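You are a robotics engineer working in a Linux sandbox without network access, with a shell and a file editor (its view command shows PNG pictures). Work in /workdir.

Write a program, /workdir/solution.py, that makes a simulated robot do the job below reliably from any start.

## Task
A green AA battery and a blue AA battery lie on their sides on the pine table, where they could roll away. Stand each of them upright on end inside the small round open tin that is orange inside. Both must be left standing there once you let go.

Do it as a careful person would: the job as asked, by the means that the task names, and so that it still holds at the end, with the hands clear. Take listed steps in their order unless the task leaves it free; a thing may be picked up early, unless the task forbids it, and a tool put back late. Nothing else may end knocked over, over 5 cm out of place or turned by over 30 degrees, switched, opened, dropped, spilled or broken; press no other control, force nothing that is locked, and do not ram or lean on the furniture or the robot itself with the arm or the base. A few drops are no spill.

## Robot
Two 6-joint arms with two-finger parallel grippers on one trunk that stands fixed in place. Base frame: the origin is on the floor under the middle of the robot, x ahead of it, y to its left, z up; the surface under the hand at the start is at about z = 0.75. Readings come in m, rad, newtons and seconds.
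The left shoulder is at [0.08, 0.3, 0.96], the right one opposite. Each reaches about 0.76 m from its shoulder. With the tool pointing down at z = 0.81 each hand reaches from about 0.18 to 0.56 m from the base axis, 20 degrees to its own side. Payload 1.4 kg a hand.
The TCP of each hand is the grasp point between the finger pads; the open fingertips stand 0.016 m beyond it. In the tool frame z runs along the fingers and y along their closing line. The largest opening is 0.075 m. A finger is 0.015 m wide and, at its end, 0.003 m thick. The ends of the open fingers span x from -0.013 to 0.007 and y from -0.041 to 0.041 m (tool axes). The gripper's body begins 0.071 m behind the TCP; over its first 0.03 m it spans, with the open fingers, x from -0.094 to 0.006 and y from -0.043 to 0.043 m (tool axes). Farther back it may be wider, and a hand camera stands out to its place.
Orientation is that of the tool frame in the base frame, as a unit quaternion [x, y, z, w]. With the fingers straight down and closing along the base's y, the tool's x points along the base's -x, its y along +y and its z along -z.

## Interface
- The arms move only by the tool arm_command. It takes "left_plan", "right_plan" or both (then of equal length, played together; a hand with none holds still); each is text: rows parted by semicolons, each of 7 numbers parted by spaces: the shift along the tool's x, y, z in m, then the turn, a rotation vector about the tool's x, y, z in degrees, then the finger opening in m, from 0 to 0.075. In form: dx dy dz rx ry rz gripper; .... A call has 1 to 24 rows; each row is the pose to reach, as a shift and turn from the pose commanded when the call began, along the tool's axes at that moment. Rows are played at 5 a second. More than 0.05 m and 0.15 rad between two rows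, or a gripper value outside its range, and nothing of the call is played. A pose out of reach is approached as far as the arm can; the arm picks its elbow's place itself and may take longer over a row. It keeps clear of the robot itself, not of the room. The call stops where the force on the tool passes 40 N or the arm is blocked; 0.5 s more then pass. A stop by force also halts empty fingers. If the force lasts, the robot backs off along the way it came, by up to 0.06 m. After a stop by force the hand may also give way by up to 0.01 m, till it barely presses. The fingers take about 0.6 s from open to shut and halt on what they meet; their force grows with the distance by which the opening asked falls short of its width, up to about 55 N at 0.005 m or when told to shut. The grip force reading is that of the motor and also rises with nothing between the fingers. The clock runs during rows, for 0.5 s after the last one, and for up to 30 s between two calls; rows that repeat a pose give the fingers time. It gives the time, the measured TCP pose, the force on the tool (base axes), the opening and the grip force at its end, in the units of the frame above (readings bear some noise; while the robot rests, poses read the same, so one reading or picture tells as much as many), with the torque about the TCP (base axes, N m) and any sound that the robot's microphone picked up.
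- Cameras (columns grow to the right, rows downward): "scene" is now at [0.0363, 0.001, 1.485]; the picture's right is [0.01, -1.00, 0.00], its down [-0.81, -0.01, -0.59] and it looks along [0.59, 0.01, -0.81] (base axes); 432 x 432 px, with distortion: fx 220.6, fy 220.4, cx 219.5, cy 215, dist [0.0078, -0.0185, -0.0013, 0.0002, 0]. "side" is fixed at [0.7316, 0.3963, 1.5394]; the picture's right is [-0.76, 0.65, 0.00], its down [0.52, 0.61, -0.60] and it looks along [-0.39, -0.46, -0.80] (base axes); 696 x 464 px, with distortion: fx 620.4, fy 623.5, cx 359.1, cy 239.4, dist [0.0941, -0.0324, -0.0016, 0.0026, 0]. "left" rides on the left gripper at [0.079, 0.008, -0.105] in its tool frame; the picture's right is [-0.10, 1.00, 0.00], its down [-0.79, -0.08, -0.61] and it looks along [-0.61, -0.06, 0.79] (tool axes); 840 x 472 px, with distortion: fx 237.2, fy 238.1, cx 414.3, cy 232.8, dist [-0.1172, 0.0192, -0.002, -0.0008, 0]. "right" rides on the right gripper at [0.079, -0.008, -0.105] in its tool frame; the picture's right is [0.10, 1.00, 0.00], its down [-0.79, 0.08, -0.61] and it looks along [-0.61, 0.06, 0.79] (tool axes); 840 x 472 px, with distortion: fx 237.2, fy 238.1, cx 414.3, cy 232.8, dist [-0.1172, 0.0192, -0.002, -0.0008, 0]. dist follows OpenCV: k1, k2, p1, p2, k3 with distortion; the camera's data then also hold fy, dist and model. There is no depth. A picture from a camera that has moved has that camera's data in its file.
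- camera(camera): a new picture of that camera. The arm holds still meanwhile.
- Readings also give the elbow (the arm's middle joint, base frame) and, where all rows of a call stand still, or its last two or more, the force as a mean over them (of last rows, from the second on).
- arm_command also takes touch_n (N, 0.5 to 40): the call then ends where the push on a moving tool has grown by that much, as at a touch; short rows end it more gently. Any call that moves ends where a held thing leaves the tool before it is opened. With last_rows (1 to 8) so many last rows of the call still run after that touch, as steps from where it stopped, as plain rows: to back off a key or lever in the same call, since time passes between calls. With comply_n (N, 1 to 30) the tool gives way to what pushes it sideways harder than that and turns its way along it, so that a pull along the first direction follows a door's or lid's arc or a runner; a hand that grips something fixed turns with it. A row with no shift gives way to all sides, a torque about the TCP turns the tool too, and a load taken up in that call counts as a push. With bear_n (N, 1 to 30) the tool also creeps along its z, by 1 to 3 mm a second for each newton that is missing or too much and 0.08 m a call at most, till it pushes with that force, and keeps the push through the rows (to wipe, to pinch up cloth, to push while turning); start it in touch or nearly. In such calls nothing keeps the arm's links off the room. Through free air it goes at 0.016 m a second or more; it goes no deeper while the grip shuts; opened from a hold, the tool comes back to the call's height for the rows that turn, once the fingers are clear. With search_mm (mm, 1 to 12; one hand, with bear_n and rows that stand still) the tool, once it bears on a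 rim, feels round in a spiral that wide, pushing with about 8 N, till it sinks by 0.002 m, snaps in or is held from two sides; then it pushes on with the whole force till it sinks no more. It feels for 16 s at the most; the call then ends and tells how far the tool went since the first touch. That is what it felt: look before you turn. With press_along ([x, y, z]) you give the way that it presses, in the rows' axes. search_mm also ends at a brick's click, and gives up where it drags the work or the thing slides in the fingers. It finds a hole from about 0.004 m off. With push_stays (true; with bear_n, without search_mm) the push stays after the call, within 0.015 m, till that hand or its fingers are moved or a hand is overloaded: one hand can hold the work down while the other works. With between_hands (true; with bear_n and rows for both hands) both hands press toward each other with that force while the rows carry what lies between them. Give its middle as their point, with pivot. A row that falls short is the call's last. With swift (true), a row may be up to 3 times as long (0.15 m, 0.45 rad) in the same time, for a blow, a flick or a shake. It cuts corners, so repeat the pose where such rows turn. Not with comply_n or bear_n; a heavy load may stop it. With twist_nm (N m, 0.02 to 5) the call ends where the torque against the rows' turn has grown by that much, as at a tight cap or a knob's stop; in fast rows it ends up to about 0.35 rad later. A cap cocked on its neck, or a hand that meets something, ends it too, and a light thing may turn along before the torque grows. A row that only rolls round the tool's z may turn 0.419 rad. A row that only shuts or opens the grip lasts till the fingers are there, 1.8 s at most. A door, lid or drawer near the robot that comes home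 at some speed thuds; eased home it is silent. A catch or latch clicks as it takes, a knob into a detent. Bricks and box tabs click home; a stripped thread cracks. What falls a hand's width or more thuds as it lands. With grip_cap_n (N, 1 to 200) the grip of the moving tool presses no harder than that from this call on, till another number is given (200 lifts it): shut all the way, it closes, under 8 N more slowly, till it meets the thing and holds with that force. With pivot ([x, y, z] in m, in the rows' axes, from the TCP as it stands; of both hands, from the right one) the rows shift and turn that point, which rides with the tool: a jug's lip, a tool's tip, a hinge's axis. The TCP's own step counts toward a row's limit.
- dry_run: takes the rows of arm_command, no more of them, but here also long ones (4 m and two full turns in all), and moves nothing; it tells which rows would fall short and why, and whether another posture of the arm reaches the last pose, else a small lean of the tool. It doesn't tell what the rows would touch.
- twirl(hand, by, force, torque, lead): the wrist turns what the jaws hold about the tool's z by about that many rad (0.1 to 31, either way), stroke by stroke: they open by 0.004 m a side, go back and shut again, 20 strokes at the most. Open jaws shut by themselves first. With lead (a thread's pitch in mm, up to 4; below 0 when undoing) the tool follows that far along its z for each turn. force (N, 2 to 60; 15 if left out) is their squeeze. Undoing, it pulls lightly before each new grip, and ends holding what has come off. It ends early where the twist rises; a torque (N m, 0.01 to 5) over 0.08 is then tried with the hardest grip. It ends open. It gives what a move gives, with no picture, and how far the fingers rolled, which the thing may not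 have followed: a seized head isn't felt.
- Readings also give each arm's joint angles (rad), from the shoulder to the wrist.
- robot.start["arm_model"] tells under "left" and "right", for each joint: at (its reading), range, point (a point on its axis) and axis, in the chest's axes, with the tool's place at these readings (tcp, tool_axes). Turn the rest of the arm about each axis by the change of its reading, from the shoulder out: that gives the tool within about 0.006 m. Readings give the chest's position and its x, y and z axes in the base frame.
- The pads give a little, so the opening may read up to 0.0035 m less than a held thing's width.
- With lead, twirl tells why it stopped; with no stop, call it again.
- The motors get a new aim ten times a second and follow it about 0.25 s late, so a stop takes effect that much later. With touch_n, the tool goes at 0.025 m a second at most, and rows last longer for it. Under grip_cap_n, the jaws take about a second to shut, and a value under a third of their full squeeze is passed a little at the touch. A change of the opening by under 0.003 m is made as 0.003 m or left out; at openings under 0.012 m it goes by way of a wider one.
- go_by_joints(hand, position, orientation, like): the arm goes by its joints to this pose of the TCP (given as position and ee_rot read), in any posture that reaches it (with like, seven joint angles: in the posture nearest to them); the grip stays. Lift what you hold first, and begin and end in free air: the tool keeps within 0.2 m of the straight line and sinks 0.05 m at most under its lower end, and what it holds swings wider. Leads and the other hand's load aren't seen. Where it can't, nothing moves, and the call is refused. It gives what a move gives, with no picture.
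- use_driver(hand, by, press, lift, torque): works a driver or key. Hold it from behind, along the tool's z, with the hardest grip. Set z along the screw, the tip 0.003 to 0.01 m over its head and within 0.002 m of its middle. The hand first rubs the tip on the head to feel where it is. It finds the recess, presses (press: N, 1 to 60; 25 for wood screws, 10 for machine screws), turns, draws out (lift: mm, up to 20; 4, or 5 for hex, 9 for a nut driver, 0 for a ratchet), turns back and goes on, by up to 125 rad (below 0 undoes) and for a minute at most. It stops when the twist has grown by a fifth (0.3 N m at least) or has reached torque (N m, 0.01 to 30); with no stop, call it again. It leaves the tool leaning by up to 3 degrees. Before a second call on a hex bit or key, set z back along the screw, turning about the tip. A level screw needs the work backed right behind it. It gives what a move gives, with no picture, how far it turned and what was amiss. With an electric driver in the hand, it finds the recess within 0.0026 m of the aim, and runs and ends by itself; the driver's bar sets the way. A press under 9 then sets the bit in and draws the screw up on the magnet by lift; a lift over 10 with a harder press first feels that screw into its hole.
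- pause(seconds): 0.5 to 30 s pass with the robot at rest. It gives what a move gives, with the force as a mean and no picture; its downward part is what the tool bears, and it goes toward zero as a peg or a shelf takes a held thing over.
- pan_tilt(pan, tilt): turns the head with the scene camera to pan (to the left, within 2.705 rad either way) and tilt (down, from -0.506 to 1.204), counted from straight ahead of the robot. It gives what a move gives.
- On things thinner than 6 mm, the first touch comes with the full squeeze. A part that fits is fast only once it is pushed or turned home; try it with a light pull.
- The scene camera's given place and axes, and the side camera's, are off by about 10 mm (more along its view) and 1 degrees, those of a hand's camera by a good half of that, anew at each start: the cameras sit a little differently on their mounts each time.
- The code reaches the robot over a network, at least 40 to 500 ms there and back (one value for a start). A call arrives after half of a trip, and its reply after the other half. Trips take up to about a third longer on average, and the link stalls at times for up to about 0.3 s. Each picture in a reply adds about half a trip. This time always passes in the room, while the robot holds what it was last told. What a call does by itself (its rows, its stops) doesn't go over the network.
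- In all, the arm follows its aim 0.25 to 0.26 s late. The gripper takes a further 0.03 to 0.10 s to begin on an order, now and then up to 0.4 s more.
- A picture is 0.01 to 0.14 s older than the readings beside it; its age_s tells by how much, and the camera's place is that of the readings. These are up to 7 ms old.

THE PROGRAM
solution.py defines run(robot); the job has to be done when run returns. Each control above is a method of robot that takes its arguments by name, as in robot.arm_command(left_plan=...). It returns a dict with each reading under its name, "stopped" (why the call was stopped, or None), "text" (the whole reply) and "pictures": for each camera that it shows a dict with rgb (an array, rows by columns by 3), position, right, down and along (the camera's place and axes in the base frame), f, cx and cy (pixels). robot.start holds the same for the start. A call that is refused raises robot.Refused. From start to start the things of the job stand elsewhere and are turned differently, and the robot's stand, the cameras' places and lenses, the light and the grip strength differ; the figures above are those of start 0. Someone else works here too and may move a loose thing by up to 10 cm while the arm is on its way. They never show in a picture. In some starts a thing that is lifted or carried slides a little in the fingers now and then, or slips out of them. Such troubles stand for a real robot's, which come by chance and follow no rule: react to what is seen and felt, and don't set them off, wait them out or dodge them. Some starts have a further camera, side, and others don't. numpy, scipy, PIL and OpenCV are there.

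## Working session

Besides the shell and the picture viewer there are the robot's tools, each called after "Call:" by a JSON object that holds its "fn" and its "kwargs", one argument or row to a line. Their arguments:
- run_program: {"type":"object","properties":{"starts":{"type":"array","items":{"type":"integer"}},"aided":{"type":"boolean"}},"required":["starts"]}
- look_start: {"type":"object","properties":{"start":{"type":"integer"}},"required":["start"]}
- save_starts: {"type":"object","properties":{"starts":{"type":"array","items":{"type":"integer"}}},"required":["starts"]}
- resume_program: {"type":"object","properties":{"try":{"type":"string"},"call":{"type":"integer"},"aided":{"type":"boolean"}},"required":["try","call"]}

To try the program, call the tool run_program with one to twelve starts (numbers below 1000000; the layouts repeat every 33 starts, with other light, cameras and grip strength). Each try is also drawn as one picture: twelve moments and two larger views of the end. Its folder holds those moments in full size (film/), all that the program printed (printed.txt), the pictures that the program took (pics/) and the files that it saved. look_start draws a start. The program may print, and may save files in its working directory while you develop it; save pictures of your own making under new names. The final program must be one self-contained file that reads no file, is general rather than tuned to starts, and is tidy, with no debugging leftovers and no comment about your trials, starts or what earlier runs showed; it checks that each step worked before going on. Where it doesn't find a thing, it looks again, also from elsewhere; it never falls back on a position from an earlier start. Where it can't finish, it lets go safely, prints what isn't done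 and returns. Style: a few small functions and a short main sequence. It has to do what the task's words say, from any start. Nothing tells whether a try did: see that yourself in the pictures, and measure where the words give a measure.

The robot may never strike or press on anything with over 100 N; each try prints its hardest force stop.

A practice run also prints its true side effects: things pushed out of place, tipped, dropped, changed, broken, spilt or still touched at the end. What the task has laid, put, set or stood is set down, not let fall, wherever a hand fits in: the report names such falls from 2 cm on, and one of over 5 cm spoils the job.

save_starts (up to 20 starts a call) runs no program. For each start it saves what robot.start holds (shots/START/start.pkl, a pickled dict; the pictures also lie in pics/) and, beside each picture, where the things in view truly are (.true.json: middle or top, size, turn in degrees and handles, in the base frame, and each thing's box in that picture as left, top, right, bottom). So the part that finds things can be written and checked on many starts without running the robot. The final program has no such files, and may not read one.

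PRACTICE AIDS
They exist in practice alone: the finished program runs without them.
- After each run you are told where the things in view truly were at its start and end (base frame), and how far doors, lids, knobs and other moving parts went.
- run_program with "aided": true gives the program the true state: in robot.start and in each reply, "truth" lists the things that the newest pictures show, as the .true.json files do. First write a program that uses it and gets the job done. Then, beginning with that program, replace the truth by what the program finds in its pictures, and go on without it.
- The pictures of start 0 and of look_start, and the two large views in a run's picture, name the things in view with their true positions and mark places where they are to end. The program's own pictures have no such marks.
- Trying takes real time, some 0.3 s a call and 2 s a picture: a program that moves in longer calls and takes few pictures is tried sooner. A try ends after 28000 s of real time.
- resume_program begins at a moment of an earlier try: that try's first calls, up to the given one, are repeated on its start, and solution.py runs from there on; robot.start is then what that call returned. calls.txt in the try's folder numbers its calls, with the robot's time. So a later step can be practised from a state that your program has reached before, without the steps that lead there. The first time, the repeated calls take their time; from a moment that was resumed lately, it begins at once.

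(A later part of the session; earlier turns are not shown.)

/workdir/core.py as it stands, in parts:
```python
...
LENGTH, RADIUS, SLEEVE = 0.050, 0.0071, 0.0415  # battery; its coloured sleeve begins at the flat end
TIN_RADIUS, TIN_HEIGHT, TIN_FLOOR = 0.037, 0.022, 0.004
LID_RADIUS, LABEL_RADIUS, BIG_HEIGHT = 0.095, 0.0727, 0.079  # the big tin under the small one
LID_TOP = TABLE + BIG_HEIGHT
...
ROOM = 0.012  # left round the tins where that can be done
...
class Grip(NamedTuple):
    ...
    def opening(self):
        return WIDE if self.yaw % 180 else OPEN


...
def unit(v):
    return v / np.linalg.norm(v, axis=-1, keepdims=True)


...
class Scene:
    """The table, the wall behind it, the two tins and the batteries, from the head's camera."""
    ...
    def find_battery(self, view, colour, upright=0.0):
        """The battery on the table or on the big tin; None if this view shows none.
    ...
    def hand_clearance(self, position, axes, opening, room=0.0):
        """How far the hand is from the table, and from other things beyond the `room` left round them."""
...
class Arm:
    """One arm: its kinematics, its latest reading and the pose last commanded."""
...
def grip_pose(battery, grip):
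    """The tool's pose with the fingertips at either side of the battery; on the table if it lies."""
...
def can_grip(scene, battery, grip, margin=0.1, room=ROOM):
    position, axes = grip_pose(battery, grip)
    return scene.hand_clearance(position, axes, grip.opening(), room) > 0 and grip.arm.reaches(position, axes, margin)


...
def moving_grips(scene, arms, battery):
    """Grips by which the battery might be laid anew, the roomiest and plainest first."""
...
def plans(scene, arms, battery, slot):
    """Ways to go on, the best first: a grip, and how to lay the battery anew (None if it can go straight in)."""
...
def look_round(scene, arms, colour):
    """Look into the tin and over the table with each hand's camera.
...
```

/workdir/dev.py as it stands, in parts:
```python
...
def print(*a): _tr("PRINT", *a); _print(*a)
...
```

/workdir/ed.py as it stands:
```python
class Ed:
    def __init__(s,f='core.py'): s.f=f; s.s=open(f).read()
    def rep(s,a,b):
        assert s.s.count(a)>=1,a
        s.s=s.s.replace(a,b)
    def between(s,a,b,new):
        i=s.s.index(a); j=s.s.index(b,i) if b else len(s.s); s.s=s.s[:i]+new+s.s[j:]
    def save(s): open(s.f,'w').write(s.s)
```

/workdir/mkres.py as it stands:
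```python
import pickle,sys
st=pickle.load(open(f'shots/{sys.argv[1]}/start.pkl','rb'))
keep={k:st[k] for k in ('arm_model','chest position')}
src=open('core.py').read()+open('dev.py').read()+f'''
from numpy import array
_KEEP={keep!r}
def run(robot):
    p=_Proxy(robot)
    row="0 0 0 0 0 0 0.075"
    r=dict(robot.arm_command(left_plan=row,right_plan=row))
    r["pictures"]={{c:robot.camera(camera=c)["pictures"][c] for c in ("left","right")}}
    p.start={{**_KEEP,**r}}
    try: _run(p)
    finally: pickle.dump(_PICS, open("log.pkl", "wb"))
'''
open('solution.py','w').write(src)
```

View /workdir/v/a.png

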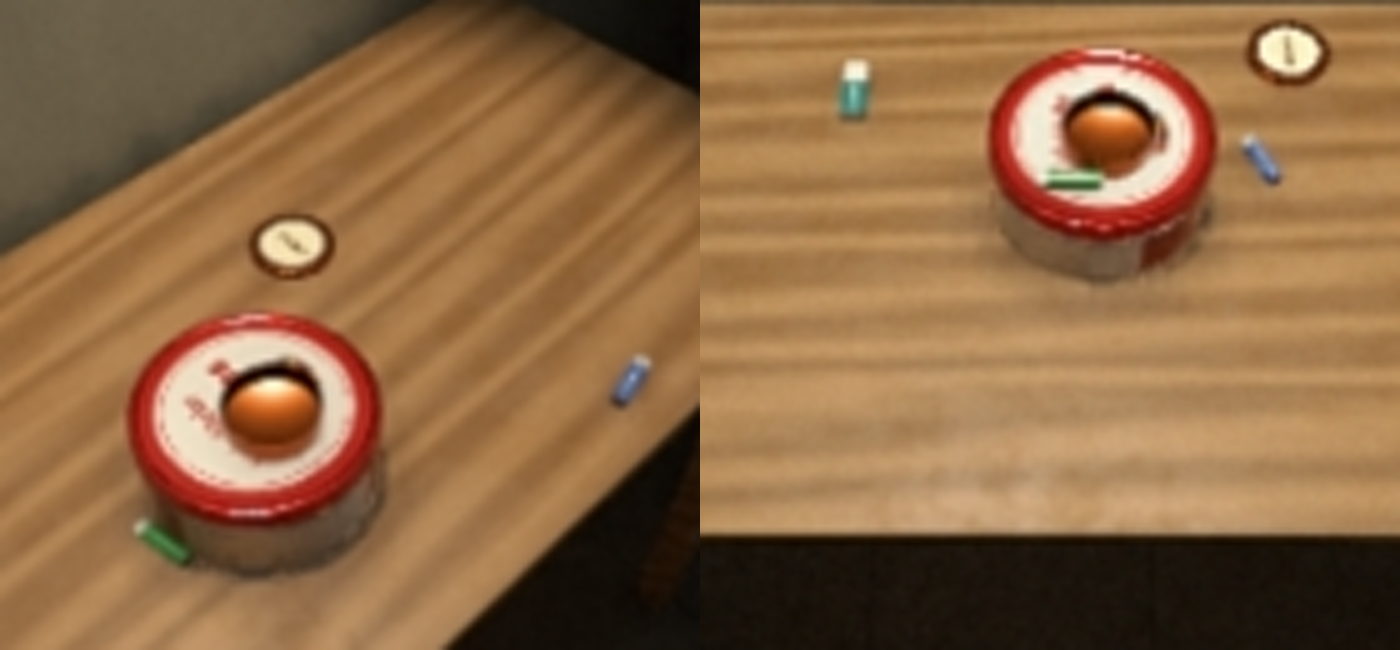

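```bash
cd /workdir; export OMP_NUM_THREADS=1; python3 - <<'E'
from ed import Ed
e=Ed()
e.rep('''        found = [b for b in found if b.score > 0.5 and np.linalg.norm((b.centre - self.tin)[:2]) > TIN_RADIUS + 0.02]
        return max(found, key=lambda battery: battery.score, default=None)
''','''        found = [battery for battery in found if battery.score > 0.5 and self.beyond_rim(battery) > 0]
        return max(found, key=lambda battery: battery.score, default=None)

    def beyond_rim(self, battery):
        return np.linalg.norm((battery.centre - self.tin)[:2]) - TIN_RADIUS
''')
e.rep('''    if battery is None:
        seen, battery = look_round(scene, arms, colour)
        standing = standing | seen
''','''    if battery is None or scene.beyond_rim(battery) < 0.03:
        seen, sight = look_round(scene, arms, colour)
        standing, battery = standing | seen, battery or sight
''')
e.rep('''    for grip in moving_grips(scene, arms, battery):
        if can_grip(scene, battery, grip, room=0):
''','''    for room, grip in itertools.product((0, -0.005, -0.01, -0.015), moving_grips(scene, arms, battery)):
        if can_grip(scene, battery, grip, room=room):
''')
e.save()
E
cat > t_k.py <<'E'
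import pickle,time
exec(open('core.py').read())
def log(*a,**k): pass
np.set_printoptions(precision=3,suppress=True,linewidth=200)
class Fake:
    def __init__(s,p): s.p=p
    def camera(s,camera): return {'pictures':{camera:s.p}}
    def pan_tilt(s,**k): pass
for run,k,lay in (('030_start150',1,18),('030_start158',2,26)):
    class R: start=pickle.load(open(f'shots/{lay}/start.pkl','rb'))
    arms=[Arm(R,'left'),Arm(R,'right')]
    L=[r for r in pickle.load(open(f'runs/{run}/log.pkl','rb')) if r[1]=='scene']
    for r in L[k:k+2]:
        sc=Scene(Fake(r[2]),1); b=sc.find_battery(sc.view,'green'); print(b); t=time.time()
        for g,pl in itertools.islice(plans(sc,arms,b,sc.tin+[.016,0,0]),6): print('  ',g.arm.name,g[1:],round(sc.hand_clearance(*grip_pose(b,g),g.opening()),4),pl and pl.centre,round(time.time()-t,1))
E
python3 t_k.py
```

```text
Battery(centre=array([0.463, 0.134, 0.757]), axis=array([0.589, 0.808, 0.   ]), trust=np.float32(0.25420797), score=np.float32(1.0926055))
   left (-38, 0, -90, 0) -0.0131 [0.39  0.15  0.757] 0.4
   left (30, -30, 0, 0.013) -0.0146 [0.39  0.15  0.757] 0.5
Battery(centre=array([0.463, 0.131, 0.757]), axis=array([0.597, 0.803, 0.   ]), trust=np.float32(0.2662589), score=np.float32(1.146387))
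   left (-38, 0, -90, 0) -0.0119 [0.39  0.15  0.757] 0.4
   left (-28, 0, -90, 0) -0.0142 [0.39  0.15  0.757] 0.4
   left (30, -30, 0, 0.013) -0.0128 [0.39  0.15  0.757] 0.5
Battery(centre=array([ 0.513, -0.024,  0.836]), axis=array([ 0.016, -1.   ,  0.   ]), trust=np.float32(0.09599954), score=np.float32(0.92639685))
   right (0, -20, 180, -0.013) 0.0011 [ 0.39  -0.09   0.757] 0.4
   right (-15, -20, 180, -0.013) 0.0012 [0.39  0.03  0.757] 0.4
   right (-28, -20, 180, -0.013) 0.0016 [0.39  0.03  0.757] 0.5
   left (-38, 20, 0, -0.013) 0.0003 [0.42  0.06  0.757] 0.5
   right (0, -30, 180, -0.013) 0.003 [ 0.39  -0.09   0.757] 0.6
   right (-15, -30, 180, -0.013) 0.0032 [0.39  0.03  0.757] 0.7
Battery(centre=array([ 0.518, -0.022,  0.836]), axis=array([-0.009, -1.   ,  0.   ]), trust=np.float32(0.009472728), score=np.float32(0.9511148))
   right (-15, -20, 180, -0.013) 0.0016 [0.39  0.03  0.757] 0.4
   right (-28, -20, 180, -0.013) 0.0019 [0.39  0.03  0.757] 0.4
   left (-38, 20, 0, -0.013) 0.0005 [0.42  0.06  0.757] 0.5
   left (30, -30, 180, -0.013) 0.007 [0.42  0.06  0.757] 0.6
   right (0, -30, 180, -0.013) 0.0033 [ 0.39  -0.09   0.757] 0.7
   right (-15, -30, 180, -0.013) 0.0035 [0.39  0.03  0.757] 0.7
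```

```bash
cd /workdir; export OMP_NUM_THREADS=1; python3 - <<'E'
from ed import Ed
e=Ed()
e.rep('''    def clearance(self, points):
''','''    def outside_big_tin(self, battery):
        """A battery on the table that seems to reach into the big tin is taken to lie against its wall."""
        away, half = (battery.centre - self.lid) * [1, 1, 0], battery.axis * [1, 1, 0] * LENGTH / 2
        nearest = away - np.clip(away @ half / (LENGTH / 2) ** 2, -1, 1) * half
        depth = max(LID_RADIUS + RADIUS - np.linalg.norm(nearest), 0) * (battery.centre[2] < LID_TOP)
        return battery._replace(centre=battery.centre + depth * unit(nearest))

    def clearance(self, points):
''')
e.rep('''def can_grip(scene, battery, grip, margin=0.1, room=ROOM):
    position, axes = grip_pose(battery, grip)
''','''def can_grip(scene, battery, grip, margin=0.1, room=ROOM):
    position, axes = grip_pose(scene.outside_big_tin(battery), grip)
''')
e.rep("(0, -0.005, -0.01, -0.015)","(0, -0.005, -0.01)")
e.save()
E
sed -i 's/grip_pose(b,g)/grip_pose(sc.outside_big_tin(b),g)/' t_k.py; python3 t_k.py | head -14; python3 mkres.py 18; sed -n 21,24p runs/030_start150/calls.txt
```

```text
Battery(centre=array([0.463, 0.134, 0.757]), axis=array([0.589, 0.808, 0.   ]), trust=np.float32(0.25420797), score=np.float32(1.0926055))
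   left (-38, 0, -90, 0) -0.0027 [0.39  0.15  0.757] 0.3
   left (30, -30, 0, 0.013) -0.0041 [0.39  0.15  0.757] 0.3
   left (-38, 0, -90, 0) -0.0027 [0.39  0.15  0.757] 0.5
   left (-28, 0, -90, 0) -0.0053 [0.39  0.15  0.757] 0.5
   left (30, -20, 0, 0.013) -0.0085 [0.39  0.15  0.757] 0.5
   left (15, -30, 0, 0) -0.0083 [0.39  0.18  0.757] 0.6
Battery(centre=array([0.463, 0.131, 0.757]), axis=array([0.597, 0.803, 0.   ]), trust=np.float32(0.2662589), score=np.float32(1.146387))
   left (-38, 0, -90, 0) -0.003 [0.39  0.15  0.757] 0.3
   left (30, -30, 0, 0.013) -0.0038 [0.39  0.15  0.757] 0.3
   left (-38, 0, -90, 0) -0.003 [0.39  0.15  0.757] 0.4
   left (-28, 0, -90, 0) -0.0058 [0.39  0.15  0.757] 0.5
   left (30, -20, 0, 0.013) -0.0082 [0.39  0.15  0.757] 0.5
   left (15, -30, 0, 0) -0.0082 [0.39  0.15  0.757] 0.6
21 28.4 s go_by_joints
22 29.9 s go_by_joints
23 31.4 s pan_tilt
24 31.7 s camera
```

Call:
{"fn": "resume_program", "kwargs": {
  "try": "030_start150",
  "call": 22,
  "aided": true
}}

```text
start 150: the program ran to its end; ended at 279 s after 200 calls; force stops 0; side effects: none; picture: runs/031_start150/film.png
truly, at the start (base frame, m): rechargeable aa battery middle [0.361, 0.136, 0.757], turned 57.0 degrees; round pick tin middle [0.518, 0.065, 0.84], turned 45.0 degrees; rechargeable aa battery middle [0.614, -0.218, 0.757], turned -31.0 degrees; eraser middle [0.454, 0.313, 0.756], turned 45.0 degrees; lid middle [0.532, 0.079, 0.82], turned 45.0 degrees; tin of toffees middle [0.532, 0.079, 0.788], turned 45.0 degrees
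truly, at the end (base frame, m): rechargeable aa battery middle [0.554, 0.068, 0.858], turned 1.0 degrees; round pick tin middle [0.531, 0.068, 0.84], turned 40.0 degrees; rechargeable aa battery middle [0.522, 0.064, 0.858], turned 135.0 degrees; eraser middle [0.454, 0.313, 0.756], turned 45.0 degrees
The green battery stands in the tin.
The blue battery stands in the tin.
```

```bash
cd /workdir && ls && cat mkres.py && cat mkfinal.py && cat mk.sh && wc -l core.py
```

```text
base.py
col.py
core.py
core_015.py
core_020.py
core_021.py
core_old.py
dev.py
dev_near.py
dpic.py
e1.py
e2.py
e3.py
e4.py
e5.py
e6.py
ed.py
final_a.py
h1.py
heads.pkl
heads2.pkl
heads_r.pkl
held.pkl
held_data.py
holds.py
kin.py
lie.pkl
lst.py
lu.sh
m1.py
m2.py
mk.sh
mk_heads.py
mk_heads2.py
mk_held.py
mk_lie.py
mk_sc.py
mk_tins.py
mk_up.py
mkfinal.py
mkres.py
mont.py
mt.py
p1.txt
p2.txt
p_vis.py
pic.py
pics
pol.pkl
runs
sc.pkl
sc_data.py
shots
sinks.py
solution.py
stands.py
start0
t_118.py
t_128.py
t_146.py
t_age.py
t_endon.py
t_fing.py
t_fing2.py
t_fit.py
t_glow.py
t_head.py
t_heads.py
t_heads2.py
t_heads3.py
t_heads4.py
t_heads5.py
t_heads6.py
t_held.py
t_hov.py
t_k.py
t_lie.py
t_light.py
t_mv.py
t_near.py
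t_plan.py
t_plan15.py
t_pol.py
t_pol2.py
t_pol3.py
t_reach.py
t_red.py
t_rng.py
t_round.py
t_sc.py
t_sw.py
t_tin.py
t_tins.py
t_tins2.py
t_tip.py
t_up.py
t_up2.py
tinmv.py
tins.pkl
tr.sh
up.pkl
v
v_lie.py
vis.py
import pickle,sys
st=pickle.load(open(f'shots/{sys.argv[1]}/start.pkl','rb'))
keep={k:st[k] for k in ('arm_model','chest position')}
src=open('core.py').read()+open('dev.py').read()+f'''
from numpy import array
_KEEP={keep!r}
def run(robot):
    p=_Proxy(robot)
    row="0 0 0 0 0 0 0.075"
    r=dict(robot.arm_command(left_plan=row,right_plan=row))
    r["pictures"]={{c:robot.camera(camera=c)["pictures"][c] for c in ("left","right")}}
    p.start={{**_KEEP,**r}}
    try: _run(p)
    finally: pickle.dump(_PICS, open("log.pkl", "wb"))
'''
open('solution.py','w').write(src)
import re
s=''.join(l for l in open('core.py') if not re.match(r'\s*log\(',l))
assert not re.search(r'(?<!np\.)\blog\(',s)
open('solution.py','w').write(s)
compile(s,'solution.py','exec')
cat core.py dev.py > solution.py
878 core.py
```

```bash
cd /workdir && sed -n 1,460p core.py
```

```text
"""Stand a green and a blue AA battery on their flat ends in the small open tin.

A battery is gripped with the hand leaning over its plus end, so that a quarter turn about the closing
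line sets it upright with the hand clear of the tin. One that points the wrong way for this is first laid
down anew. The arms' readings are loose, so every fine move is measured with the hand's own camera.
"""
import itertools
from typing import NamedTuple

import cv2
import numpy as np
from scipy.ndimage import map_coordinates
from scipy.optimize import least_squares
from scipy.spatial.transform import Rotation

UP = np.array([0.0, 0.0, 1.0])
COLOURS = ("green", "blue")
FAINT = {"green": 0.3, "blue": 0.4}  # the least tint that may be a sleeve's
TABLE = 0.75
LENGTH, RADIUS, SLEEVE = 0.050, 0.0071, 0.0415  # battery; its coloured sleeve begins at the flat end
TIN_RADIUS, TIN_HEIGHT, TIN_FLOOR = 0.037, 0.022, 0.004
LID_RADIUS, LABEL_RADIUS, BIG_HEIGHT = 0.095, 0.0727, 0.079  # the big tin under the small one
LID_TOP = TABLE + BIG_HEIGHT
PINE = np.array([165, 132, 95])  # the table's colour, to which pictures are balanced
SLOT = 0.016  # each battery stands this far from the tin's middle
HOVER = 0.03  # the flat end's height over the tin's floor while it is lined up
GRIP_AT = 0.033  # the fingertips' distance from the flat end
OPEN, WIDE = 0.038, 0.075  # openings to take a battery by its sides and by its ends
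SURE = 0.65  # a battery seen from close by matches at least this well
NEAR, FAR = 0.018, 0.07  # how far off a battery may be from the hand's last sight of it, and from the head's
ROOM = 0.012  # left round the tins where that can be done
TRIES = 12  # for each battery

# In tool axes, with the fingers shut: their tips' middle, a finger's edges, and balls that cover the hand.
TIPS = np.array([0.002, 0.0, 0.016])
FINGER_INSIDE = np.array([[-0.0456, 0.002, -0.030], [-0.009, 0.0, 0.012]])
FINGER_OUTSIDE = np.array([[0.0055, 0.0027, 0.016], [0.0055, 0.0076, -0.0114], [0.0055, 0.0213, -0.044]])
TIP_BALLS = np.array([[x, 0.0, 0.016, 0.003] for x in (-0.011, 0.0075)])
FINGER_BALLS = np.array([[-0.002, 0.021, -0.035, 0.008], [-0.04, 0.015, -0.035, 0.008]])
CAMERA_BALL = np.array([0.088, 0.0, -0.117, 0.028])
BODY_BALLS = np.array([[x, y, -0.075, 0.008] for x in (0.0, -0.045, -0.088) for y in (-0.05, 0.0, 0.05)]
                      + [CAMERA_BALL, [-0.044, 0.0, -0.16, 0.045], [-0.083, 0.0, -0.22, 0.05]])


class Battery(NamedTuple):
    centre: np.ndarray
    axis: np.ndarray  # points to the plus end
    trust: float = 0.0  # how sure it is which end that is
    score: float = 0.0  # how well the picture matches

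    def stands(self):
        return abs(self.axis[2]) > 0.5

    def at_height(self, height):
        return self._replace(centre=np.r_[self.centre[:2], height])


class Grip(NamedTuple):
    """A way to take a battery; angles in degrees."""
    arm: "Arm"
    lean: float
    roll: float = 0
    yaw: float = 0  # 0 with the camera over the flat end, 180 over the plus end, 90 with the fingers on the ends
    along: float = GRIP_AT - LENGTH / 2  # from the battery's middle

    def opening(self):
        return WIDE if self.yaw % 180 else OPEN


class Setback(Exception):
    """A step did not work; the scene has to be looked at anew."""


# ---------------------------------------------------------------- geometry

def unit(v):
    return v / np.linalg.norm(v, axis=-1, keepdims=True)


def turn(vector):
    return Rotation.from_rotvec(vector).as_matrix()


def heading(angle):
    return np.array([np.cos(angle), np.sin(angle), 0.0])


def bearing(v):
    return np.arctan2(v[1], v[0])


def tool_axes(ahead, pitch):
    """Tool pointing down, its camera looking along `ahead`, then pitched forward by `pitch` degrees."""
    side = np.cross(UP, ahead)
    return turn(-np.radians(pitch) * side) @ np.column_stack([-ahead, side, -UP])


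def on_both_fingers(balls, opening):
    balls = balls + [0, opening / 2, 0, 0]
    return np.vstack([balls, balls * [1, -1, 1, 1]])


def sole(position, axes, opening):
    """The height of the fingertips' lowest corner."""
    return position[2] + (on_both_fingers(TIP_BALLS, opening)[:, :3] @ axes[2]).min()


def arc(centre, radius, first, last, count):
    return np.array([centre + radius * heading(a) for a in np.linspace(first, last, count)])


def strokes(corners, each=1):
    """Cut a polyline into short strokes: an array of (start, end) pairs."""
    points = np.vstack([np.linspace(a, b, each, endpoint=False) for a, b in zip(corners, corners[1:])]
                       + [corners[-1]])
    return np.stack([points[:-1], points[1:]], 1)


# ---------------------------------------------------------------- seeing

class View:
    """A picture with its camera's place and lens."""

    def __init__(self, reply, camera):
        picture = reply["pictures"][camera]
        self.rgb = picture["rgb"].astype(np.float32)
        self.eye = np.array(picture["position"])
        self.axes = np.column_stack([picture[k] for k in ("right", "down", "along")])
        self.lens = np.array([[picture["f"], 0, picture["cx"]],
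                              [0, picture.get("fy", picture["f"]), picture["cy"]], [0, 0, 1]])
        self.dist = np.array(picture.get("dist", np.zeros(5)), float)

    def pixels(self, points):
        local = (points - self.eye) @ self.axes
        x, y = local[..., 0] / local[..., 2], local[..., 1] / local[..., 2]
        (k1, k2, p1, p2, k3), rr = self.dist, x * x + y * y
        scale = 1 + rr * (k1 + rr * (k2 + rr * k3)) + 2 * (p1 * y + p2 * x)
        return np.stack([x * scale + p2 * rr, y * scale + p1 * rr], -1) * self.lens.diagonal()[:2] + self.lens[:2, 2]

    def at_height(self, uv, height):
        """The point at this height that shows at the pixel."""
        flat = cv2.undistortPointsIter(np.reshape(uv, (1, 1, 2)).astype(float), self.lens, self.dist,
                                       None, None, (3, 50, 1e-3))
        ray = self.axes @ np.r_[flat[0, 0], 1]
        return self.eye + ray * (height - self.eye[2]) / ray[2]

    def colours(self, points):
        uv = self.pixels(points)
        return np.stack([sample(self.rgb[..., k], uv) for k in range(3)], -1)

    def balance(self):
        """Take out the colour cast, going by the table before the robot."""
        x, y = np.mgrid[0.3:0.7:0.02, -0.3:0.3:0.02]
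        self.rgb *= PINE / np.median(self.colours(np.stack([x, y, TABLE + 0 * x], -1)), (0, 1))
        return self

    def shades(self, colour):
        """How strongly each pixel has a sleeve's colour, and how white it is."""
        r, g, b = np.moveaxis(np.log(cv2.GaussianBlur(self.rgb, (0, 0), 0.7) + 5), -1, 0)
        if colour == "green":
            tint = 2 * np.minimum(g - 0.6 * r - 0.4 * b, 3 * g + r - 4 * b)
        else:
            tint = np.minimum(b - r, 2 * (b - g)) + 0.3
        return np.clip(tint, -0.4, 0.7), 1.2 * np.minimum(r, b) - np.maximum(r, g)

    def peaks(self, colour):
        """The middles of patches of this colour amid the table's warm tones, the strongest first."""
        glow, (r, g, b) = self.shades(colour)[0], np.moveaxis(self.rgb, -1, 0)
        if colour == "blue":  # it fades to a dark grey in the shade
            glow = glow - 0.3 * np.log((g + 5) / PINE[1])
        glow = cv2.GaussianBlur(glow, (0, 0), 1.0)
        amid = cv2.blur((r > 1.3 * b + 10).astype(np.float32), (41, 41)) > 0.5
        peaks = np.argwhere(amid & (glow > FAINT[colour]) & (glow == cv2.dilate(glow, np.ones((15, 15)))))
        return peaks[np.argsort(-glow[tuple(peaks.T)]), ::-1]


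def sample(image, uv):
    return map_coordinates(image, [uv[..., 1], uv[..., 0]], order=1, mode="nearest")


def shares(rgb):
    """Red, green and blue as shares of the brightness, damped in the dark."""
    return np.moveaxis(rgb / (rgb.sum(-1, keepdims=True) + 30), -1, 0)


def largest(mask):
    count, labels, stats, _ = cv2.connectedComponentsWithStats(mask.astype(np.uint8))
    return labels == 1 + stats[1:, cv2.CC_STAT_AREA].argmax() if count > 1 else mask


def match(view, tint, white, centre, axis, margin):
    """How well batteries at these poses explain the picture: a coloured sleeve, then a white band."""
    foot = centre - LENGTH / 2 * axis
    side = unit(np.cross(axis, view.eye - foot))
    frame = np.stack([axis, side, np.cross(side, axis)], 1)

    def mean(image, along, across):
        spots = np.array([(a, b, np.sqrt(max(RADIUS ** 2 - b ** 2, 0))) for a in along for b in across])
        return sample(image, view.pixels(foot[:, None] + spots @ frame)).mean(1)

    wide, long = np.linspace(-1, 1, 9) * (RADIUS - margin), np.linspace(0.003, SLEEVE - 0.003, 7)
    band = SLEEVE + 0.002, SLEEVE + 0.005
    ends = mean(tint, (margin, SLEEVE - margin), wide) - mean(tint, (-margin, SLEEVE + margin), wide)
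    flanks = [mean(tint, long, [k * (RADIUS - margin)]) - mean(tint, long, [k * (RADIUS + margin)]) for k in (1, -1)]
    cap = mean(white, band, wide) - 0.6 * mean(white, band, (-0.011, 0.011)) - 0.4 * mean(white, long[-2:], wide)
    return ends + np.min(flanks, 0) + 0.7 * np.clip(cap, -0.7, 0.7)


def fit_battery(view, shades, guess, shifts, turns=()):
    """The best match round a guess, which may be off by about these shifts and (turn, pivot) pairs."""
    moves = np.array([np.r_[shift, 0, 0, 0] for shift in shifts]
                     + [np.r_[np.cross(spin, guess.centre - pivot), spin] for spin, pivot in turns])
    least = min(1.5 * np.linalg.norm(guess.centre - view.eye) / view.lens[0, 0], 0.004)
    random = np.random.default_rng(0)
    x = random.normal(size=(4000, len(moves)))
    for fine in 0.6 ** np.arange(9):
        centre, axis = guess.centre + x @ moves[:, :3], turn(x @ moves[:, 3:]) @ guess.axis
        scores = match(view, *shades, centre, axis, max(0.004 * fine, least))
        best = np.argsort(0.02 * (x * x).sum(1) - scores)[:30]
        x = np.repeat(x[best], 20, 0) + 0.3 * fine * random.normal(size=(600, len(moves)))
    return Battery(centre[best[0]], axis[best[0]], guess.trust, scores[best[0]])


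def find_near(view, colour, guess, rise=0.005):
    """The battery near where it is expected; both ways round are weighed."""
    shades, shifts = view.shades(colour), np.diag([0.015, 0.015, rise])
    flipped = Battery(guess.centre - (LENGTH - SLEEVE) * guess.axis * [1, 1, 0], -guess.axis)
    one, other = [fit_battery(view, shades, way, shifts, [(0.15 * UP, way.centre)]) for way in (guess, flipped)]
    vote = one.score - other.score + guess.trust
    return (one if vote > 0 else other)._replace(trust=abs(vote))


def find_held(view, colour, grip):
    """The battery in the fingers, which may have slid along them or swung about their closing line."""
    side = grip.arm.axes[:, 1]
    axis = grip.arm.axes @ tool_axes(heading(0), 90 - grip.lean)[2]
    deep, pivot, drooping = np.cross(side, axis), grip.arm.tips() + 0.008 * axis, turn(-0.15 * side) @ axis
    tint, white = view.shades(colour)
    seen = fit_battery(view, (tint, 0 * white), Battery(pivot - 0.016 * drooping, drooping),
                       [0.006 * axis, 0.001 * side, 0.0015 * deep], [(0.4 * side, pivot), (0.015 * deep, pivot)])
    swing = np.arctan2(seen.axis @ deep, seen.axis @ axis)
    log("swing", np.degrees(swing))
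    if abs(swing) > np.radians(35):
        raise Setback(f"the {colour} battery has swung round in the fingers")
    doubt = turn(-max(swing / 2, -0.05) * side)  # a small swing shows too faintly to be taken in full
    return seen._replace(centre=pivot + doubt @ (seen.centre - pivot), axis=doubt @ seen.axis)


def fit_outline(view, shade, outline, spread, reach, guesses):
    """Fit outline(x), strokes with `shade` higher on their left, to the picture's edges.

    x is expected within `spread` of zero, and the outline within `reach` pixels of that for one of the guesses.
    Returns x and, for each stroke, whether it lies on an edge."""
    blurred = {blur: cv2.GaussianBlur(shade, (0, 0), blur) for blur in (2, 1.5, 1, 0.7)}

    def project(x):
        uv = view.pixels(outline(x))
        return uv.mean(1), unit(uv[:, 1] - uv[:, 0]) @ [[0, -1], [1, 0]]

    def rise(at, across, blur):
        return np.clip(sample(blurred[blur], at + across) - sample(blurred[blur], at - across), -0.5, 0.5)

    def solve(x, goal, normal, weight):
        def residuals(x):
            return np.r_[weight * ((project(x)[0] - goal) * normal).sum(1), x / spread]
        return least_squares(residuals, x, x_scale=spread, loss="soft_l1", max_nfev=15).x

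    def best_shift(x):
        at, normal = project(x)
        shifts = np.array(list(itertools.product(range(-reach, reach + 1, 3), repeat=2)))
        scores = rise(at + shifts[:, None], 4 * normal, 2).sum(1)
        return scores.max(), x, at + shifts[scores.argmax()], normal

    def refine(x):
        for span, blur in ((9, 2), (9, 2), (6, 1.5), (4, 1), (2.5, 0.7), (2.5, 0.7)):
            at, normal = project(x)
            offsets = np.linspace(-span, span, 41)[:, None]
            steps = rise(at + offsets[..., None] * normal, blur * normal, blur)
            peak = np.maximum(steps - 0.8 * steps.max(0), 0) + 1e-9
            offset = (peak * offsets).sum(0) / peak.sum(0)
            found = (steps.max(0) > 0.08) & (np.abs(offset) < 0.8 * span)
            x = solve(x, at + offset[:, None] * normal, normal, found * 2.5 / span)
        return x, found & (np.abs(offset) < 1.2)

    starts = sorted(map(best_shift, guesses), key=lambda start: -start[0])[:5]
    return max((refine(solve(*start[1:], 0.4)) for start in starts), key=lambda fit: fit[1].sum())


def fit_tin(view, tin, lid):
    """The middle of the tin's floor and the true upward direction, as this view has them; None if unsure."""
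    towards, half = bearing(view.eye - tin), np.arccos(TIN_RADIUS / np.linalg.norm((view.eye - tin)[:2]))
    foot = arc(0 * UP, TIN_RADIUS, towards + half, towards - half, 21)
    rim = arc(TIN_HEIGHT * UP, TIN_RADIUS, towards - half, towards + half - 2 * np.pi, 25)
    small = np.vstack([strokes(foot), strokes([foot[-1], rim[0]], 6), strokes(rim), strokes([rim[-1], foot[0]], 6)])
    label = strokes(arc(lid - tin, LABEL_RADIUS, 0, 2 * np.pi, 101))

    def outline(x):
        return tin + x[:3] + np.vstack([small, label + [x[5], x[6], 0]]) @ turn([x[3], x[4], 0]).T

    pale = view.rgb[..., 2] / (view.rgb[..., 0] + 15)
    guesses = [np.r_[far * heading(towards) + high * UP, 0, 0, 0, 0]
               for far in (-0.022, 0, 0.022) for high in (-0.024, -0.012, 0, 0.012, 0.024)]
    x, good = fit_outline(view, pale, outline, np.array([0.02, 0.02, 0.02, 0.07, 0.07, 0.006, 0.006]), 60, guesses)
    log("tin", np.round(x, 4), good[:len(small)].mean(), good[len(small):].mean(), draw=(view, outline(x), good))
    support = good[:len(small)].mean(), good[len(small):].mean()
    if min(support) < 0.3 or sum(support) < 0.85:
        return None
    up = turn([x[3], x[4], 0]) @ UP
    return tin + x[:3] + TIN_FLOOR * up, up


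class Scene:
    """The table, the wall behind it, the two tins and the batteries, from the head's camera."""

    def __init__(self, robot, tilt):
        robot.pan_tilt(pan=0.0, tilt=tilt)
        self.view = View(robot.camera(camera="scene"), "scene").balance()
        step = 0.005
        x, y = np.mgrid[0.15:1.1:step, -0.75:0.75:step]
        grid = np.stack([x, y, 0 * x], -1)
        self.lid, self.tin = self.find_tins(grid + LID_TOP * UP, step)
        r, g, b = shares(self.view.colours(grid + TABLE * UP))
        wood = (np.abs(r - g - 0.085) < 0.045) & (np.abs(g - b - 0.095) < 0.045) & (r + g + b > 0.8)
        wood = largest(cv2.morphologyEx(wood.astype(np.uint8), cv2.MORPH_OPEN, np.ones((5, 5), np.uint8)))
        self.top = cv2.convexHull(grid[wood][:, :2].astype(np.float32))
        corners = cv2.boxPoints(cv2.minAreaRect(self.top))
        depth = unit(np.r_[min(np.diff(corners[:3], axis=0), key=np.linalg.norm), 0])
        self.back = depth * np.sign(depth @ self.lid)
        self.wall = (corners @ self.back[:2]).max()
        room = step * cv2.distanceTransform(np.pad(wood, 1).astype(np.uint8), cv2.DIST_L2, 5)[1:-1, 1:-1]
        self.spots = grid[::6, ::6][room[::6, ::6] > 0.055] + (TABLE + RADIUS) * UP
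        log("scene", self.lid, self.tin, self.back, self.wall, len(self.spots), image=wood)

    def find_tins(self, grid, step):
        """The middles of the big tin's red lid and of the small tin's foot on it."""
        r, g, b = shares(self.view.colours(grid))
        red = (g < 0.55 * r) & (r > 0.4)
        reach = int(LID_RADIUS / step) + 2
        away = step * np.hypot(*np.mgrid[-reach:reach + 1, -reach:reach + 1])
        band = (away > LABEL_RADIUS) & (away < LID_RADIUS)
        label = (away > 0.75 * LABEL_RADIUS) & (away < 0.9 * LABEL_RADIUS)
        ring = cv2.filter2D(red.astype(np.float32), -1, band / band.sum() - label / label.sum())
        lid = grid.reshape(-1, 3)[ring.argmax()]
        r, g, b = shares(self.view.colours(grid + TIN_HEIGHT / 2 * UP))
        disc = away < TIN_RADIUS
        orange = cv2.filter2D((b < 0.55 * r).astype(np.float32), -1, disc / disc.sum())
        orange *= np.linalg.norm(grid - lid, axis=-1) < LID_RADIUS - TIN_RADIUS
        if ring.max() < 0.35 or orange.max() < 0.5:
            raise Setback("the tin is not in view")
        return lid, grid[orange > orange.max() - 0.06].mean(0)

    def find_battery(self, view, colour, upright=0.0):
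        """The battery on the table or on the big tin; None if this view shows none.

        `upright` is added to the score of one that stands."""
        found = []
        for uv in view.peaks(colour):
            high = view.at_height(uv, LID_TOP + RADIUS)
            floor = LID_TOP if np.linalg.norm(high - self.lid) < LID_RADIUS else TABLE
            spot = view.at_height(uv, floor + RADIUS)
            if len(found) < 6 and cv2.pointPolygonTest(self.top, tuple(spot[:2]), False) > 0:
                lying = fit_battery(view, view.shades(colour), Battery(spot, heading(0)), 0.008 * np.eye(3)[:2],
                                    [(2 * UP, spot)])
                standing = Battery(view.at_height(uv, floor + LENGTH / 2), UP)
                found.append(max((find_near(view, colour, guess, rise=0) for guess in (lying, standing)),
                                 key=lambda battery: battery.score + upright * battery.stands()))
                log("battery", colour, found[-1])
        found = [battery for battery in found if battery.score > 0.5 and self.beyond_rim(battery) > 0]
        return max(found, key=lambda battery: battery.score, default=None)

    def beyond_rim(self, battery):
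        return np.linalg.norm((battery.centre - self.tin)[:2]) - TIN_RADIUS

    def outside_big_tin(self, battery):
        """A battery on the table that seems to reach into the big tin is taken to lie against its wall."""
        away, half = (battery.centre - self.lid) * [1, 1, 0], battery.axis * [1, 1, 0] * LENGTH / 2
        nearest = away - np.clip(away @ half / (LENGTH / 2) ** 2, -1, 1) * half
        depth = max(LID_RADIUS + RADIUS - np.linalg.norm(nearest), 0) * (battery.centre[2] < LID_TOP)
        return battery._replace(centre=battery.centre + depth * unit(nearest))

    def clearance(self, points):
        """How far each point is from the tins, the wall and the robot's own platform."""
        def tower(middle, radius, top):
            return np.maximum(np.linalg.norm((points - middle)[:, :2], axis=1) - radius, points[:, 2] - top)
        return np.min([tower(self.lid, LID_RADIUS, LID_TOP), tower(self.tin, TIN_RADIUS, LID_TOP + 0.056),
                       self.wall - points @ self.back, np.maximum(points[:, 0] - 0.17, points[:, 2] - 0.9)], 0)

    def hand_clearance(self, position, axes, opening, room=0.0):
        """How far the hand is from the table, and from other things beyond the `room` left round them."""
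        def gaps(balls, rise):
            points = position + balls[:, :3] @ axes.T + rise * UP
            return np.minimum(self.clearance(points) - room, points[:, 2] - TABLE - 0.004) - balls[:, 3]
        return min(gaps(np.vstack([BODY_BALLS, on_both_fingers(FINGER_BALLS, opening)]), 0).min(),
                   gaps(on_both_fingers(TIP_BALLS, opening), 0.02).min())


# ---------------------------------------------------------------- arms

class Arm:
    """One arm: its kinematics, its latest reading and the pose last commanded."""

    def __init__(self, robot, name):
        self.robot, self.name = robot, name
        model, chest = robot.start["arm_model"][name], np.array(robot.start["chest position"])
        self.rest, self.range = np.array(model["at"]), np.array(model["range"])
        self.links = list(zip(np.array(model["point"]) + chest, np.array(model["axis"])))
        self.tool = np.array(model["tcp"]) + chest, np.array(model["tool_axes"]).T
        self.base = self.links[0][0] * [1, 1, 0]
        self.mount, self.mount_support = np.zeros(3), 0.55
        self.take(robot.start)
        self.aim, self.opening = (self.position, self.axes), min(self.width, WIDE)
        self.calibrate(View(robot.start, name))

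    def take(self, reply):
        self.position = np.array(reply[self.name + "_position"])
        self.axes = Rotation.from_quat(reply[self.name + "_ee_rot"]).as_matrix()
        self.joints, self.width = np.array(reply[self.name + "_joint angles"]), reply[self.name + "_width"]
        if reply["stopped"]:
            self.aim = self.position, self.axes
            raise Setback(reply["stopped"])

    def forward(self, joints):
        """The tool's position and axes, and their Jacobian."""
        spin, shift, frames = np.eye(3), np.zeros(3), []
        for (point, axis), angle in zip(self.links, joints - self.rest):
            frames.append((spin @ point + shift, spin @ axis))
            step = cv2.Rodrigues(axis * angle)[0]
            spin, shift = spin @ step, shift + spin @ (point - step @ point)
        position, (points, axes) = spin @ self.tool[0] + shift, np.swapaxes(frames, 0, 1)
        return position, spin @ self.tool[1], np.hstack([np.cross(axes, position - points), axes]).T

    def solve(self, position, axes, margin=0.1, loose=False):
        """Joint angles for a pose, off the limits and with a bent elbow; `loose` lets the axes give way."""
        low, high = self.range.T + np.outer([margin, -margin], np.ptp(self.range, axis=1) > 0)
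        low[3] = 0.55 + 2 * margin
        weight = np.repeat([1, 0.03 if loose else 0.2], 3)
        joints = self.rest
        for _ in range(30):
            at, spin, jacobian = self.forward(joints)
            error = weight * np.r_[position - at, Rotation.from_matrix(axes @ spin.T).as_rotvec()]
            if np.linalg.norm(error) < 3e-4:
                return joints
            push = jacobian.T @ (weight * error)
            jacobian = weight[:, None] * jacobian * ~((joints <= low) & (push < 0) | (joints >= high) & (push > 0))
            step = jacobian.T @ np.linalg.solve(jacobian @ jacobian.T + 1e-4 * np.eye(6), error)
            joints = np.clip(joints + step / max(1, 2 * np.abs(step).max()), low, high)
        return joints if loose else None

    def reaches(self, position, axes, margin=0.1):
        """Whether the arm can take this pose and come down on it."""
        return all(self.solve(position + rise * UP, axes, margin) is not None for rise in (0.04, 0.0))

    def go(self, goal):
        """Go by the joints, in pieces short enough to keep to the straight line between the angles."""
        pieces = int(np.abs(goal - self.joints).max() / 1.2) + 1
        for joints in np.linspace(self.joints, goal, pieces + 1)[1:]:
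            position, axes, _ = self.forward(joints)
            reply = self.robot.go_by_joints(hand=self.name, position=position.tolist(), like=joints.tolist(),
                                            orientation=Rotation.from_matrix(axes).as_quat().tolist())
            self.aim = position, axes
```

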